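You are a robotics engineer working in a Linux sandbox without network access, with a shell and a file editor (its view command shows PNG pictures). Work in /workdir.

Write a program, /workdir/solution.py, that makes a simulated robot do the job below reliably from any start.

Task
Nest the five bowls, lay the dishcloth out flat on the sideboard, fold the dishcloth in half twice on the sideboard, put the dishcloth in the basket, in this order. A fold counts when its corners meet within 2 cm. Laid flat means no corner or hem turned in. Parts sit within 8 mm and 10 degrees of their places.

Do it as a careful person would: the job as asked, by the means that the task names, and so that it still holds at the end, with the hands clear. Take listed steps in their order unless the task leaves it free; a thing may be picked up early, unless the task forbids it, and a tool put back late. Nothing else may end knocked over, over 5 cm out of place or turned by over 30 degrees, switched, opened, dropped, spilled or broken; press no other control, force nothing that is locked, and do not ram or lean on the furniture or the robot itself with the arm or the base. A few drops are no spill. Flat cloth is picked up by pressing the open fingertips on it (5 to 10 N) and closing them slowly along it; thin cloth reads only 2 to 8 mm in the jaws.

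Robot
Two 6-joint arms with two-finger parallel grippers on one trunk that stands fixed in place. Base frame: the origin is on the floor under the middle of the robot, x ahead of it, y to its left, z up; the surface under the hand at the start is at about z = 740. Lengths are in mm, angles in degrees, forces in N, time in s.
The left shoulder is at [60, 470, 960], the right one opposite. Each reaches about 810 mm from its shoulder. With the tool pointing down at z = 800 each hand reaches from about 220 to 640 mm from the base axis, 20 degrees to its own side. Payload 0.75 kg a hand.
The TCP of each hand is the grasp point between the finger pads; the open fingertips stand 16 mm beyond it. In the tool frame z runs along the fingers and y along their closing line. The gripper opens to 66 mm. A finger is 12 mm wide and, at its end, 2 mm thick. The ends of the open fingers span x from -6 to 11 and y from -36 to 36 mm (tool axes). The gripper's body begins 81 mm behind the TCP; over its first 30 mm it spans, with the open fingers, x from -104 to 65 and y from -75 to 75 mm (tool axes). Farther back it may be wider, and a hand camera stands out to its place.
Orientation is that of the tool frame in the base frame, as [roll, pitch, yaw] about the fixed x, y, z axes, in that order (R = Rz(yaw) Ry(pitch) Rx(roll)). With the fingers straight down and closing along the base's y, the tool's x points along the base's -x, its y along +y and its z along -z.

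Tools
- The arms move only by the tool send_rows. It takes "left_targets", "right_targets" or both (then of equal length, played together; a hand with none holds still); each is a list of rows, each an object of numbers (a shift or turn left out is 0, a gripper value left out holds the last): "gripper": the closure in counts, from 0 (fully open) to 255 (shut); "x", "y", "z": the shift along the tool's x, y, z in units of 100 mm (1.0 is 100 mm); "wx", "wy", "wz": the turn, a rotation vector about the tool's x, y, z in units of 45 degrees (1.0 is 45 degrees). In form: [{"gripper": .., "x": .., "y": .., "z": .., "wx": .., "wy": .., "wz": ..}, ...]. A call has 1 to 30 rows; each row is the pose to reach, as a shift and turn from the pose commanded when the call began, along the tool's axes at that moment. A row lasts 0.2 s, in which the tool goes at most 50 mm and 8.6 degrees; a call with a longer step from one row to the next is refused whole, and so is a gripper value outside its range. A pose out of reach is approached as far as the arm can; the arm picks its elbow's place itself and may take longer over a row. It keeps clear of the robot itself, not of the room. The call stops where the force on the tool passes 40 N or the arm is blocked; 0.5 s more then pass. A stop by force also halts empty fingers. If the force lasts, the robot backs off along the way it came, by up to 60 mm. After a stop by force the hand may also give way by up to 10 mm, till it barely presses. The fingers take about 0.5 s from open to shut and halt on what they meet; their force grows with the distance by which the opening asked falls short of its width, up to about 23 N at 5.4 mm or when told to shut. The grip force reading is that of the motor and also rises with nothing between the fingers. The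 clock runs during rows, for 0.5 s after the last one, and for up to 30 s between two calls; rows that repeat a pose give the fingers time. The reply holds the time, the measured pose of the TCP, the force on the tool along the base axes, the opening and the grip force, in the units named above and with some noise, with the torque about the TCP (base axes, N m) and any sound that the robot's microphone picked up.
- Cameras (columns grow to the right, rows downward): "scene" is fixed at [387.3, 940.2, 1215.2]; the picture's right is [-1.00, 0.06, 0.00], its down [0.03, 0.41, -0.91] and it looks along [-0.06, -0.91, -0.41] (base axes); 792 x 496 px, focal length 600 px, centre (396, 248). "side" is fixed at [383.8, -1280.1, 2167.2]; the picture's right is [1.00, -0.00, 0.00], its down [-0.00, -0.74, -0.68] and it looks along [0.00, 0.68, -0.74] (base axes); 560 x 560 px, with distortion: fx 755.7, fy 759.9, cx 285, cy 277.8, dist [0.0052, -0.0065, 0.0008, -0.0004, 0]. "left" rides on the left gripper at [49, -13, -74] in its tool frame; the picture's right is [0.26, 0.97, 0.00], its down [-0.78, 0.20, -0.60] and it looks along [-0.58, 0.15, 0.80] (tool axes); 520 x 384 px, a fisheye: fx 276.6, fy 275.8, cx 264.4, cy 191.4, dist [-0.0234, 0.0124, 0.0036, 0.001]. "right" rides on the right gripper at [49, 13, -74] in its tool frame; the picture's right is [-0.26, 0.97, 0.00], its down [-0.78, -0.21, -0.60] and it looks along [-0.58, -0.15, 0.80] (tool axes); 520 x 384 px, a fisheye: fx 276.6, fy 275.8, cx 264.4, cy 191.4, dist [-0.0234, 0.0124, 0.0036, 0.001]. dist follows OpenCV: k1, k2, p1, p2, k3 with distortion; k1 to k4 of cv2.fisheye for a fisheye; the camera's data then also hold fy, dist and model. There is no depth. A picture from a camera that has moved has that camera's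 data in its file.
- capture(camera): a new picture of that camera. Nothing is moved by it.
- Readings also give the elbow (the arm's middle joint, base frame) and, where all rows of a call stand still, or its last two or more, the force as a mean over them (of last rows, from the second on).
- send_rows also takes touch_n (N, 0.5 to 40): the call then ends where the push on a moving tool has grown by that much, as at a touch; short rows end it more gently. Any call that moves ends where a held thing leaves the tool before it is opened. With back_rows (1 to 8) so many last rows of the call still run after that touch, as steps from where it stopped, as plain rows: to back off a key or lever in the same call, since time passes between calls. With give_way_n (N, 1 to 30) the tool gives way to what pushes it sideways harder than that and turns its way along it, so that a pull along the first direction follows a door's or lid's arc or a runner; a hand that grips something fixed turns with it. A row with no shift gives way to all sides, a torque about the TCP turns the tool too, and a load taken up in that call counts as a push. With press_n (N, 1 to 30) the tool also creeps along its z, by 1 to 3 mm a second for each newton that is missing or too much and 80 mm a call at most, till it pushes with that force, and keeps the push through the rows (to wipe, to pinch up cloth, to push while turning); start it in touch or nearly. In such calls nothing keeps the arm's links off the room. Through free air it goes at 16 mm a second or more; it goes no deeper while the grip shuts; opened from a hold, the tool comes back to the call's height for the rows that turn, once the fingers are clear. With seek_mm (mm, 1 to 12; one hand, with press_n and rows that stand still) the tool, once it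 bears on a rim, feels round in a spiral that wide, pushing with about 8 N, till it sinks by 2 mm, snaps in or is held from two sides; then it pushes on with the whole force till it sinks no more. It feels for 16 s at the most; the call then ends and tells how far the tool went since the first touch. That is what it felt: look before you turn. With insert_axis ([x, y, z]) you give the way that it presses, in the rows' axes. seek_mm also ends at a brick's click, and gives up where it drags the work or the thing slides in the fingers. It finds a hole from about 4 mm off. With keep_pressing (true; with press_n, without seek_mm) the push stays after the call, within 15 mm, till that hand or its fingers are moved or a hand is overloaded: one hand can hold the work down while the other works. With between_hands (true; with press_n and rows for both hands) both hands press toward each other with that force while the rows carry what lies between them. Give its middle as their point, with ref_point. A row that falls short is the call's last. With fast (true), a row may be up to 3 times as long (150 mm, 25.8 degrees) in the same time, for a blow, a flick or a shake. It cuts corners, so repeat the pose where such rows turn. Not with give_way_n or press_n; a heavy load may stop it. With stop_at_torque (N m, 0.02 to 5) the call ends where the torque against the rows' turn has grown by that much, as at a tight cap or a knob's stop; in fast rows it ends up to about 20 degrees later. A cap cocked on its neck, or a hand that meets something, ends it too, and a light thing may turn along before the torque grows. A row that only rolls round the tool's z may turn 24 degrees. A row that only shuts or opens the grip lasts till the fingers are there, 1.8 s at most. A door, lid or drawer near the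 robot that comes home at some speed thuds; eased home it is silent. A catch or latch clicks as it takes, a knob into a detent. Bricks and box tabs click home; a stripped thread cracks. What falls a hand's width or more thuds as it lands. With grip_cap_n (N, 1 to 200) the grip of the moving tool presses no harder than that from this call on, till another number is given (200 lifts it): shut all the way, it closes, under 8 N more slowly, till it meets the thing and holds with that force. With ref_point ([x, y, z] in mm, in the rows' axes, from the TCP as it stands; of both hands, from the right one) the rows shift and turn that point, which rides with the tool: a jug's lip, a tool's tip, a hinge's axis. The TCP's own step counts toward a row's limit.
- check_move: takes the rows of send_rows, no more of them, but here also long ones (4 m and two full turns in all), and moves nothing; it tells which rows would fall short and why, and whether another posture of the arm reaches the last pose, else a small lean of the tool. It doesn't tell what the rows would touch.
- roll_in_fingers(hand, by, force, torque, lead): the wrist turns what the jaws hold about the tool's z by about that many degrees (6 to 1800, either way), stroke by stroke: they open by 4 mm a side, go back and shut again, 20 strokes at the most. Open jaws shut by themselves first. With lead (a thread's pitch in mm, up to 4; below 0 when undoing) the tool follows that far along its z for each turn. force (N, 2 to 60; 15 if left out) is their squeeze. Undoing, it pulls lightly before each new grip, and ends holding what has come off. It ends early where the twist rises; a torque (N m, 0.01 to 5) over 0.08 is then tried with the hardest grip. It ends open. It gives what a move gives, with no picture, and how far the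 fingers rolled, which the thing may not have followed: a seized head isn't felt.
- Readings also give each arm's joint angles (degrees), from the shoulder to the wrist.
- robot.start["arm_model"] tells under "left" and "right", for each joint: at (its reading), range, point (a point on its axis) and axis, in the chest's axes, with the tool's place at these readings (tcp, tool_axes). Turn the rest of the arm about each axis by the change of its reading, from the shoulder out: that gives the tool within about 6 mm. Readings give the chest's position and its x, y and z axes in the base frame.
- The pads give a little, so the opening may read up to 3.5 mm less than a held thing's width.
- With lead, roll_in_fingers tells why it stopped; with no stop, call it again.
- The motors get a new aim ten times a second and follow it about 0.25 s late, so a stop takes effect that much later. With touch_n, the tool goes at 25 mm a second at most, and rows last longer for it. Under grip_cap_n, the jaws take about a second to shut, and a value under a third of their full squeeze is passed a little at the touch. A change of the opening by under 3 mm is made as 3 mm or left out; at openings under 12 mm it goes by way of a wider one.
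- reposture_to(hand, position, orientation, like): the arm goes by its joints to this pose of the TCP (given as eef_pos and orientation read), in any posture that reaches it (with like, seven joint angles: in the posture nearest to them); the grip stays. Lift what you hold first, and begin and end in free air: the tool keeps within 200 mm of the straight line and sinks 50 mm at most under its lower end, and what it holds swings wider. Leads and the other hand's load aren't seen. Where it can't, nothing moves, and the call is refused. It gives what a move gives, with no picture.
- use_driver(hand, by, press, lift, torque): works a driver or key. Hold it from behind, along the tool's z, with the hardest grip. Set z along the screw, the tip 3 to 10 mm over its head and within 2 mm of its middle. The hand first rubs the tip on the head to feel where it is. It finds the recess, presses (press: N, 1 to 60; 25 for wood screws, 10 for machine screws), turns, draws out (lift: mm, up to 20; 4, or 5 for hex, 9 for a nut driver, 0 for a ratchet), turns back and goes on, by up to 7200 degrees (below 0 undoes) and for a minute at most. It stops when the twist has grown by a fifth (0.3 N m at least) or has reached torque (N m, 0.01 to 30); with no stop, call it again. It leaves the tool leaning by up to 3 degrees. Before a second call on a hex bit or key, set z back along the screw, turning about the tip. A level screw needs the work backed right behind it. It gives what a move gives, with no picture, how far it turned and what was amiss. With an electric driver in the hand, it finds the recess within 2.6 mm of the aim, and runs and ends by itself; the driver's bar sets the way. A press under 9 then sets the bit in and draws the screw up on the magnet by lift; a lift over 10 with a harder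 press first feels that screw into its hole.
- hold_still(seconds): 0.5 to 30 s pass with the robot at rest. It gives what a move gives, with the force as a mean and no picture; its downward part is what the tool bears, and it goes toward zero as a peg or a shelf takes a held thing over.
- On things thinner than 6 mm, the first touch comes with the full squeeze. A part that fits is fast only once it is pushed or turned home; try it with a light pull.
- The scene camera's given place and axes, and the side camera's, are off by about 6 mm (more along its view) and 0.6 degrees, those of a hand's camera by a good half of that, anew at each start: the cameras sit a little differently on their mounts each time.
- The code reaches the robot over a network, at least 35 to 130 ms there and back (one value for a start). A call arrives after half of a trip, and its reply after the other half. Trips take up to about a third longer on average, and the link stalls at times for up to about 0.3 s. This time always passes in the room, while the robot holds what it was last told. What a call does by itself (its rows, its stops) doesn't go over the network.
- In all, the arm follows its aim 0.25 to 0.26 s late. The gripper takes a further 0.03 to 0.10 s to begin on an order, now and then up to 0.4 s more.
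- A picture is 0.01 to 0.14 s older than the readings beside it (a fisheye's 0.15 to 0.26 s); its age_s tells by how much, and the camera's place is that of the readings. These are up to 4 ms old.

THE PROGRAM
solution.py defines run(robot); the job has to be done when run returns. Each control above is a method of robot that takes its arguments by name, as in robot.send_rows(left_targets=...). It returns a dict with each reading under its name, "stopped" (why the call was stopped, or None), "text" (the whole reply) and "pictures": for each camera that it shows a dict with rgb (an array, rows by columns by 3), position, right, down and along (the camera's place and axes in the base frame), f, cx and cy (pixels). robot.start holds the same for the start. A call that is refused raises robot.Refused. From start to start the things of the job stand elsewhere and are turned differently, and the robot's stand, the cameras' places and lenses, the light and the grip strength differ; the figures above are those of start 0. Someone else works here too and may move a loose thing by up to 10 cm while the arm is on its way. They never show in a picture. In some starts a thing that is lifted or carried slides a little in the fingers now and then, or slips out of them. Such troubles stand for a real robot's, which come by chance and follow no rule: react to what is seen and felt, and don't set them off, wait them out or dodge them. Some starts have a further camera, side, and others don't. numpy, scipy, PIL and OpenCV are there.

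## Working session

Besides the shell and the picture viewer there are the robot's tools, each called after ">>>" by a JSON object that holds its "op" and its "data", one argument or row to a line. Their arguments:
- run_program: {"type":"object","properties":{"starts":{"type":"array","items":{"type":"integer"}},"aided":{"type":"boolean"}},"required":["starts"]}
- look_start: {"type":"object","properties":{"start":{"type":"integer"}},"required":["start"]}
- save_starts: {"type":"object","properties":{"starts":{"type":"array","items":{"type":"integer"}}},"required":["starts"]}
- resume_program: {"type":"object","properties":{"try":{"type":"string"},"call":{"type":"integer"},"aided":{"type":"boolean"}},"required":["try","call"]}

Start 0 reads:
t: 0.0
left_eef_pos: [366.3, 313.2, 1093.8]
left_orientation: [179.8, -0.5, 180.0]
left_force: [0.1, -0.1, 0.3]
left_moment: [0.0, -0.02, -0.01]
left_width: 65.9
left_gripper_force: 0.0
left_joint angles: [27.1, -2.2, 0.0, 86.2, 0.0, 96.6, 27.0]
left_elbow: [102.8, 448.0, 1262.1]
right_eef_pos: [349.6, -52.1, 961.5]
right_orientation: [-179.3, -0.4, -179.9]
right_force: [-0.9, -0.1, -1.0]
right_moment: [-0.04, 0.01, 0.0]
right_width: 65.9
right_gripper_force: 0.1
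right_joint angles: [55.3, 32.7, 0.0, 61.0, 0.0, 87.2, 55.2]
right_elbow: [180.9, -296.0, 1180.0]
chest position: [0.0, -0.0, 960.0]
chest axes: [[1.0, 0.0, 0.0], [0.0, 1.0, 0.0], [0.0, 0.0, 1.0]]
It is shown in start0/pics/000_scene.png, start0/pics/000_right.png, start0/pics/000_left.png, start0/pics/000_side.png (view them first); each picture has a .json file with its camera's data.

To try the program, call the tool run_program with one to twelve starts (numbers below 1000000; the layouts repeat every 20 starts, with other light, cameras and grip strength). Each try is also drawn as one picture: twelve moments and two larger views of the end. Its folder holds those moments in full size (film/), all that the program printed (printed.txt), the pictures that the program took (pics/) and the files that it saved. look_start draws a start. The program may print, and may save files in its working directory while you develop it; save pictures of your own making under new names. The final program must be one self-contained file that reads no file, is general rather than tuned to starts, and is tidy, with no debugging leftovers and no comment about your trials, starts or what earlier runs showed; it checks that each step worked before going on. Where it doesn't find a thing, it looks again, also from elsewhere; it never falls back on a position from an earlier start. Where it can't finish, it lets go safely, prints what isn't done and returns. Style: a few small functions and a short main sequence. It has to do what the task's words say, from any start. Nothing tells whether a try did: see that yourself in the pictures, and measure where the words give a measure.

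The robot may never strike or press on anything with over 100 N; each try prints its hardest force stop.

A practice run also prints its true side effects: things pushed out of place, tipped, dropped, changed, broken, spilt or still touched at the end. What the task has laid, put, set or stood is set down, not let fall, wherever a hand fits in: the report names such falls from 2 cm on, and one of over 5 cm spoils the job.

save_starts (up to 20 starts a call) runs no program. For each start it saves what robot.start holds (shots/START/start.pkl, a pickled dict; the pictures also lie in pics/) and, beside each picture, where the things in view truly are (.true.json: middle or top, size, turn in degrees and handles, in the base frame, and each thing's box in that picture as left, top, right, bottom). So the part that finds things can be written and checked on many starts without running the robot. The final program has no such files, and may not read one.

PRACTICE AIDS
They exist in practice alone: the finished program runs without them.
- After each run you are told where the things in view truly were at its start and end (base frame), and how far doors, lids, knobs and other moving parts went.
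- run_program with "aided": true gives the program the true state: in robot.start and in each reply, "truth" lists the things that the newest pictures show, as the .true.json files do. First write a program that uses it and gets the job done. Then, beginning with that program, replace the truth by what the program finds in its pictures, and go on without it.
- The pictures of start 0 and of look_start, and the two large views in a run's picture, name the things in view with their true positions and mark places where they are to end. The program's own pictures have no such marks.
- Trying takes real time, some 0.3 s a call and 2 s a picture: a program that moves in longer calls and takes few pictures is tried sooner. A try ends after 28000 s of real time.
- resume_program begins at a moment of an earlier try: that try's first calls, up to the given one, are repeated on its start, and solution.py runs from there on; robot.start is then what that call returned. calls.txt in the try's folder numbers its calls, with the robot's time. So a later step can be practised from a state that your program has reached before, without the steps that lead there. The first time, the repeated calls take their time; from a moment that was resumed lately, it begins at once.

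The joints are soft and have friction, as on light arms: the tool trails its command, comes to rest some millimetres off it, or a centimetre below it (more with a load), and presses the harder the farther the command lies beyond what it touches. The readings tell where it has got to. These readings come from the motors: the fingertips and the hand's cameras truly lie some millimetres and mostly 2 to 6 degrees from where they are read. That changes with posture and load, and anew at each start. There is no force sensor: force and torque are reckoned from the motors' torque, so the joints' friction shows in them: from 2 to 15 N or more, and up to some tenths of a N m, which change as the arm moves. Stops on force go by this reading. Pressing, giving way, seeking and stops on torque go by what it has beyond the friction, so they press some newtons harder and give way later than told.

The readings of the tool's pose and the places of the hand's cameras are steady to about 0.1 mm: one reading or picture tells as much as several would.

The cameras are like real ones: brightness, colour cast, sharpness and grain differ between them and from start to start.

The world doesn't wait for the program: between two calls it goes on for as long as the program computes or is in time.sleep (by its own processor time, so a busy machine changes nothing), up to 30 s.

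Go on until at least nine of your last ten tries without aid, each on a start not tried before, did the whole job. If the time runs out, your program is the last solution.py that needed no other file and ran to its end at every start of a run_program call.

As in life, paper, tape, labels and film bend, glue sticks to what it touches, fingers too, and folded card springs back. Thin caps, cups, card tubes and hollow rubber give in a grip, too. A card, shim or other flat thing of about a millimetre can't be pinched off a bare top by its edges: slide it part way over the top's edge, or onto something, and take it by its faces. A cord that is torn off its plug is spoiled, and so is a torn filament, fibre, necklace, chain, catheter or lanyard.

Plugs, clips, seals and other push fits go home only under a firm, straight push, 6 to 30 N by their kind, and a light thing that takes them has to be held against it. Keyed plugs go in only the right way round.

```bash
cd /workdir; ls -laR . | head -50; cat start0/pics/*.json; nproc; free -g; python3 -c "import cv2, scipy, numpy; print(cv2.__version__, scipy.__version__, numpy.__version__)"; pip list 2>/dev/null
```

```text
.:
total 16
drwxr-xr-x  4 agent agent 4096 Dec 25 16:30 .
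drwxr-xr-x 22 root  root  4096 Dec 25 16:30 ..
drwxr-xr-x  2 agent agent 4096 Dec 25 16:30 pics
drwxr-xr-x  3 agent agent 4096 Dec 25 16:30 start0

./pics:
total 8
drwxr-xr-x 2 agent agent 4096 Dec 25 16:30 .
drwxr-xr-x 4 agent agent 4096 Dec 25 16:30 ..

./start0:
total 12
drwxr-xr-x 3 agent agent 4096 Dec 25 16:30 .
drwxr-xr-x 4 agent agent 4096 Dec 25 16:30 ..
drwxr-xr-x 2 agent agent 4096 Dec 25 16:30 pics

./start0/pics:
total 1400
drwxr-xr-x 2 agent agent   4096 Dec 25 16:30 .
drwxr-xr-x 3 agent agent   4096 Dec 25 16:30 ..
-rw-r--r-- 1 agent agent    271 Jan  1  1970 000_left.json
-rw-r--r-- 1 agent agent 225010 Jan  1  1970 000_left.png
-rw-r--r-- 1 agent agent    272 Jan  1  1970 000_right.json
-rw-r--r-- 1 agent agent 258015 Jan  1  1970 000_right.png
-rw-r--r-- 1 agent agent    193 Jan  1  1970 000_scene.json
-rw-r--r-- 1 agent agent 506710 Jan  1  1970 000_scene.png
-rw-r--r-- 1 agent agent    274 Jan  1  1970 000_side.json
-rw-r--r-- 1 agent agent 416731 Jan  1  1970 000_side.png
{"position": [318.3, 299.8, 1168.3], "right": [-0.2554, 0.9668, 0.0071], "down": [0.7815, 0.2021, 0.5903], "along": [0.5692, 0.1563, -0.8072], "f": 276.6, "cx": 264.4, "cy": 191.4, "fy": 275.8, "dist": [-0.0234, 0.0124, 0.0036, 0.001], "model": "fisheye", "age_s": 0.187}{"position": [301.7, -38.2, 1035.1], "right": [0.2544, 0.967, -0.0125], "down": [0.7809, -0.1978, 0.5924], "along": [0.5704, -0.1605, -0.8054], "f": 276.6, "cx": 264.4, "cy": 191.4, "fy": 275.8, "dist": [-0.0234, 0.0124, 0.0036, 0.001], "model": "fisheye", "age_s": 0.222}{"position": [387.3, 940.2, 1215.2], "right": [-0.998, 0.0636, 0.0], "down": [0.0262, 0.4115, -0.911], "along": [-0.058, -0.9092, -0.4123], "f": 600.5, "cx": 396.0, "cy": 248.0, "age_s": 0.019}{"position": [383.8, -1280.1, 2167.2], "right": [1.0, -0.0019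, 0.0], "down": [-0.0014, -0.7377, -0.6751], "along": [0.0013, 0.6751, -0.7377], "f": 755.7, "cx": 285.0, "cy": 277.8, "fy": 759.9, "dist": [0.0052, -0.0065, 0.0008, -0.0004, 0], "model": "radial", "age_s": 0.052}2
               total        used        free      shared  buff/cache   available
Mem:               3           0           3           0           0           3
Swap:              0           0           0
4.12.0 1.16.1 2.3.5
```

View /workdir/start0/pics/000_scene.png

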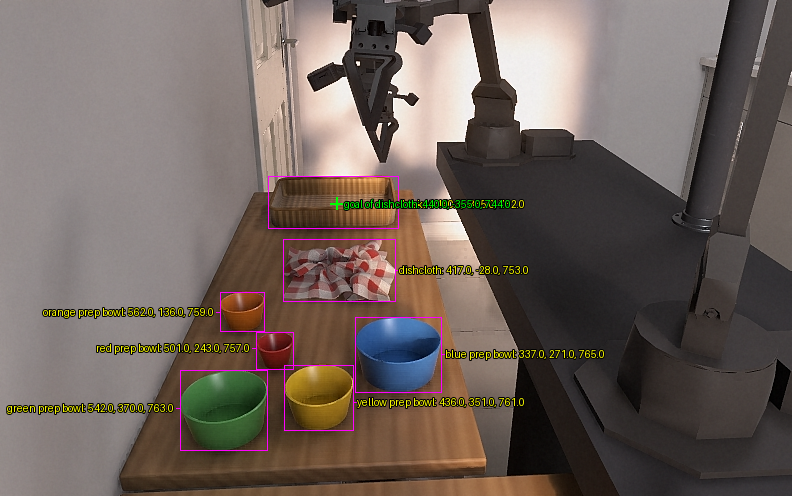

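View /workdir/start0/pics/000_right.png

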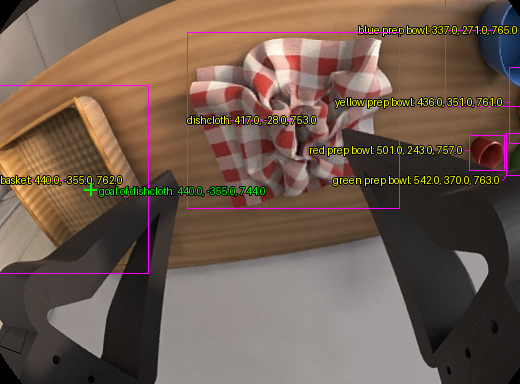

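View /workdir/start0/pics/000_left.png

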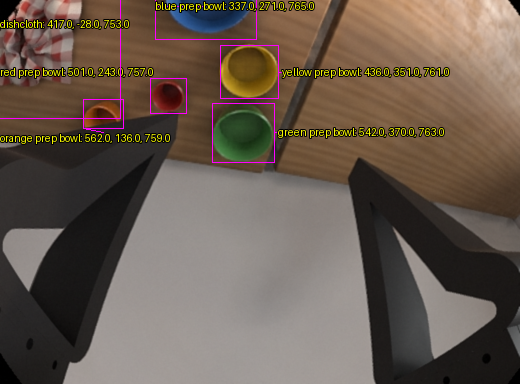

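View /workdir/start0/pics/000_side.png

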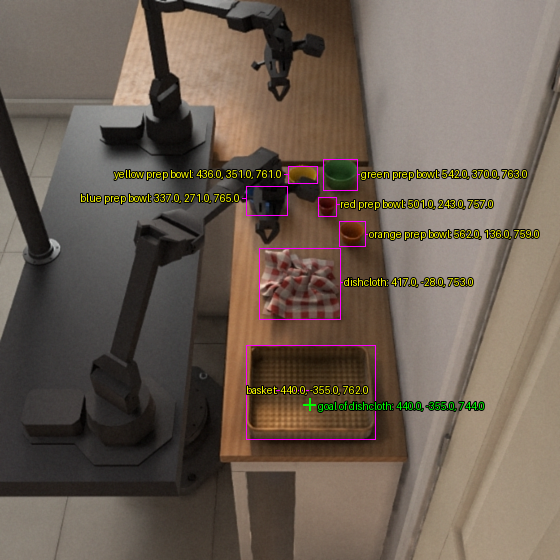

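>>> {"op": "save_starts", "data": {
  "starts": [0,1,2,3,4,5,6,7,8,9,10,11,12,13,14,15,16,17,18,19]
}}

```text
shots/0: start.pkl, pics/000_scene.true.json, pics/000_right.true.json, pics/000_left.true.json, pics/000_side.true.json
shots/1: start.pkl, pics/000_scene.true.json, pics/000_right.true.json, pics/000_left.true.json, pics/000_side.true.json
shots/2: start.pkl, pics/000_scene.true.json, pics/000_right.true.json, pics/000_left.true.json, pics/000_side.true.json
shots/3: start.pkl, pics/000_scene.true.json, pics/000_right.true.json, pics/000_left.true.json, pics/000_side.true.json
shots/4: start.pkl, pics/000_scene.true.json, pics/000_right.true.json, pics/000_left.true.json, pics/000_side.true.json
shots/5: start.pkl, pics/000_scene.true.json, pics/000_right.true.json, pics/000_left.true.json, pics/000_side.true.json
shots/6: start.pkl, pics/000_scene.true.json, pics/000_right.true.json, pics/000_left.true.json, pics/000_side.true.json
shots/7: start.pkl, pics/000_scene.true.json, pics/000_right.true.json, pics/000_left.true.json, pics/000_side.true.json
shots/8: start.pkl, pics/000_scene.true.json, pics/000_right.true.json, pics/000_left.true.json, pics/000_side.true.json
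shots/9: start.pkl, pics/000_scene.true.json, pics/000_right.true.json, pics/000_left.true.json, pics/000_side.true.json
shots/10: start.pkl, pics/000_scene.true.json, pics/000_right.true.json, pics/000_left.true.json, pics/000_side.true.json
shots/11: start.pkl, pics/000_scene.true.json, pics/000_right.true.json, pics/000_left.true.json, pics/000_side.true.json
shots/12: start.pkl, pics/000_scene.true.json, pics/000_right.true.json, pics/000_left.true.json, pics/000_side.true.json
shots/13: start.pkl, pics/000_scene.true.json, pics/000_right.true.json, pics/000_left.true.json, pics/000_side.true.json
shots/14: start.pkl, pics/000_scene.true.json, pics/000_right.true.json, pics/000_left.true.json, pics/000_side.true.json
shots/15: start.pkl, pics/000_scene.true.json, pics/000_right.true.json, pics/000_left.true.json, pics/000_side.true.json
shots/16: start.pkl, pics/000_scene.true.json, pics/000_right.true.json, pics/000_left.true.json, pics/000_side.true.json
shots/17: start.pkl, pics/000_scene.true.json, pics/000_right.true.json, pics/000_left.true.json, pics/000_side.true.json
shots/18: start.pkl, pics/000_scene.true.json, pics/000_right.true.json, pics/000_left.true.json, pics/000_side.true.json
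shots/19: start.pkl, pics/000_scene.true.json, pics/000_right.true.json, pics/000_left.true.json, pics/000_side.true.json
```

```bash
cd /workdir; ls shots/0 shots/0/pics; cat shots/0/pics/000_scene.true.json; python3 -c "
import pickle
s=pickle.load(open('shots/0/start.pkl','rb'))
for k,v in s.items():
    if k=='pictures':
        for c,p in v.items(): print(c,{a:(b if a!='rgb' else b.shape) for a,b in p.items()})
    else: print(k,repr(v))
"
```

```text
shots/0:
pics
start.pkl

shots/0/pics:
000_left.json
000_left.png
000_left.true.json
000_right.json
000_right.png
000_right.true.json
000_scene.json
000_scene.png
000_scene.true.json
000_side.json
000_side.png
000_side.true.json
{"time_s": 0.0, "things": [{"name": "blue prep bowl", "centre": [337.0, 271.0, 765.0], "size": [112.0, 110.0, 50.0], "yaw": -92.0, "tilt": 0, "foot_top_z": [740.0, 790.0], "box": [355, 317, 441, 392]}, {"name": "green prep bowl", "centre": [542.0, 370.0, 763.0], "size": [96.0, 95.0, 47.0], "yaw": -90.0, "tilt": 0, "foot_top_z": [740.0, 787.0], "box": [180, 370, 267, 450]}, {"name": "yellow prep bowl", "centre": [436.0, 351.0, 761.0], "size": [81.0, 80.0, 43.0], "yaw": -90.0, "tilt": 0, "foot_top_z": [740.0, 783.0], "box": [284, 365, 353, 430]}, {"name": "orange prep bowl", "centre": [562.0, 136.0, 759.0], "size": [65.0, 64.0, 39.0], "yaw": -85.0, "tilt": 0, "foot_top_z": [740.0, 779.0], "box": [220, 292, 264, 331]}, {"name": "red prep bowl", "centre": [501.0, 243.0, 757.0], "size": [50.0, 49.0, 35.0], "yaw": -108.0, "tilt": 0, "foot_top_z": [740.0, 775.0], "box": [256, 332, 293, 369]}, {"name": "dishcloth", "centre": [417.0, -28.0, 753.0], "corners": [[337.0, 77.0, 741.0], [332.0, -116.0, 741.0], [520.0, -131.0, 751.0], [513.0, 60.0, 741.0]], "top_z": 788.0, "own_corners": [[337.0, 77.0, 741.0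], [332.0, -116.0, 741.0], [520.0, -131.0, 751.0], [513.0, 60.0, 741.0]], "lies_open": 0.4, "box": [283, 239, 395, 301]}, {"name": "sideboard", "top": [448.0, -30.0, 740.0], "size": [928.0, 384.0], "yaw": 90.0}, {"name": "cloth basket", "top": [440.0, -355.0, 744.0], "size": [204.0, 254.0], "yaw": -90.0}, {"name": "basket", "centre": [440.0, -355.0, 762.0], "size": [220.0, 270.0, 45.0], "yaw": -90.0, "tilt": 0, "foot_top_z": [740.0, 785.0], "box": [268, 176, 398, 228]}]}stopped None
text 't: 0.0\nleft_eef_pos: [366.3, 313.2, 1093.8]\nleft_orientation: [179.8, -0.5, 180.0]\nleft_force: [0.1, -0.1, 0.3]\nleft_moment: [0.0, -0.02, -0.01]\nleft_width: 65.9\nleft_gripper_force: 0.0\nleft_joint angles: [27.1, -2.2, 0.0, 86.2, 0.0, 96.6, 27.0]\nleft_elbow: [102.8, 448.0, 1262.1]\nright_eef_pos: [349.6, -52.1, 961.5]\nright_orientation: [-179.3, -0.4, -179.9]\nright_force: [-0.9, -0.1, -1.0]\nright_moment: [-0.04, 0.01, 0.0]\nright_width: 65.9\nright_gripper_force: 0.1\nright_joint angles: [55.3, 32.7, 0.0, 61.0, 0.0, 87.2, 55.2]\nright_elbow: [180.9, -296.0, 1180.0]\nchest position: [0.0, -0.0, 960.0]\nchest axes: [[1.0, 0.0, 0.0], [0.0, 1.0, 0.0], [0.0, 0.0, 1.0]]'
t 0.0
left_eef_pos [366.3, 313.2, 1093.8]
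left_orientation [179.8, -0.5, 180.0]
left_force [0.1, -0.1, 0.3]
left_moment [0.0, -0.02, -0.01]
left_width 65.9
left_gripper_force 0.0
left_joint angles [27.1, -2.2, 0.0, 86.2, 0.0, 96.6, 27.0]
left_elbow [102.8, 448.0, 1262.1]
right_eef_pos [349.6, -52.1, 961.5]
right_orientation [-179.3, -0.4, -179.9]
right_force [-0.9, -0.1, -1.0]
right_moment [-0.04, 0.01, 0.0]
right_width 65.9
right_gripper_force 0.1
right_joint angles [55.3, 32.7, 0.0, 61.0, 0.0, 87.2, 55.2]
right_elbow [180.9, -296.0, 1180.0]
chest position [0.0, -0.0, 960.0]
chest axes [[1.0, 0.0, 0.0], [0.0, 1.0, 0.0], [0.0, 0.0, 1.0]]
scene {'position': array([ 387.3,  940.2, 1215.2]), 'right': array([-0.998 ,  0.0636,  0.    ]), 'down': array([ 0.0262,  0.4115, -0.911 ]), 'along': array([-0.058 , -0.9092, -0.4123]), 'f': 600.5, 'cx': 396.0, 'cy': 248.0, 'age_s': 0.019, 'rgb': (496, 792, 3)}
right {'position': array([ 301.7,  -38.2, 1035.1]), 'right': array([ 0.2544,  0.967 , -0.0125]), 'down': array([ 0.7809, -0.1978,  0.5924]), 'along': array([ 0.5704, -0.1605, -0.8054]), 'f': 276.6, 'cx': 264.4, 'cy': 191.4, 'fy': 275.8, 'dist': array([-0.0234,  0.0124,  0.0036,  0.001 ]), 'model': 'fisheye', 'age_s': 0.222, 'rgb': (384, 520, 3)}
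left {'position': array([ 318.3,  299.8, 1168.3]), 'right': array([-0.2554,  0.9668,  0.0071]), 'down': array([0.7815, 0.2021, 0.5903]), 'along': array([ 0.5692,  0.1563, -0.8072]), 'f': 276.6, 'cx': 264.4, 'cy': 191.4, 'fy': 275.8, 'dist': array([-0.0234,  0.0124,  0.0036,  0.001 ]), 'model': 'fisheye', 'age_s': 0.187, 'rgb': (384, 520, 3)}
side {'position': array([  383.8, -1280.1,  2167.2]), 'right': array([ 1.    , -0.0019,  0.    ]), 'down': array([-0.0014, -0.7377, -0.6751]), 'along': array([ 0.0013,  0.6751, -0.7377]), 'f': 755.7, 'cx': 285.0, 'cy': 277.8, 'fy': 759.9, 'dist': array([ 0.0052, -0.0065,  0.0008, -0.0004,  0.    ]), 'model': 'radial', 'age_s': 0.052, 'rgb': (560, 560, 3)}
arm_model {'left': {'at': [27.09, -2.24, 0.0, 86.24, 0.04, 96.62, 27.03], 'range': [[-175.0, 175.0], [-104.0, 70.0], [0.0, 0.0], [2.0, 178.0], [-175.0, 175.0], [-105.0, 126.0], [-175.0, 175.0]], 'point': [[60.0, 470.0, -48.1], [60.0, 470.0, 0.0], [60.0, 470.0, 0.0], [102.6, 448.2, 302.1], [279.6, 357.6, 323.0], [368.2, 312.3, 333.5], [367.1, 312.8, 228.7]], 'axis': [[0.0, 0.0, -1.0], [0.4554, 0.8903, 0.0], [0.0, 0.0, 0.0], [0.4554, 0.8903, 0.0], [-0.8854, 0.4529, -0.1045], [0.4555, 0.8902, -0.0008], [0.01, -0.0042, 0.9999]], 'slides': [False, False, False, False, False, False, False], 'tcp': [366.3, 313.2, 133.7], 'tool_axes': [[-1.0, 0.0004, 0.0092], [0.0004, 1.0, 0.0042], [-0.0092, 0.0042, -0.9999]]}, 'right': {'at': [55.29, 32.67, 0.0, 60.97, 0.0, 87.17, 55.18], 'range': [[-175.0, 175.0], [-104.0, 70.0], [0.0, 0.0], [2.0, 178.0], [-175.0, 175.0], [-105.0, 126.0], [-175.0, 175.0]], 'point': [[60.0, -470.0, -48.0], [60.0, -470.0, 0.0], [60.0, -470.0, 0.0], [180.7, -295.7, 220.4], [294.4, -131.6, 207.7], [351.2, -49.5, 201.3], [350.4, -50.8, 96.6]], 'axis': [[0.0, 0.0, 1.0], [-0.8221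, 0.5694, 0.0], [0.0, 0.0, 0.0], [-0.8221, 0.5694, 0.0], [0.5682, 0.8204, -0.0635], [-0.8221, 0.5694, 0.0001], [-0.0081, -0.0116, -0.9999]], 'slides': [False, False, False, False, False, False, False], 'tcp': [349.7, -51.9, 1.6], 'tool_axes': [[-1.0, -0.0012, 0.0073], [-0.0013, 0.9999, -0.0116], [-0.0073, -0.0116, -0.9999]]}}
```

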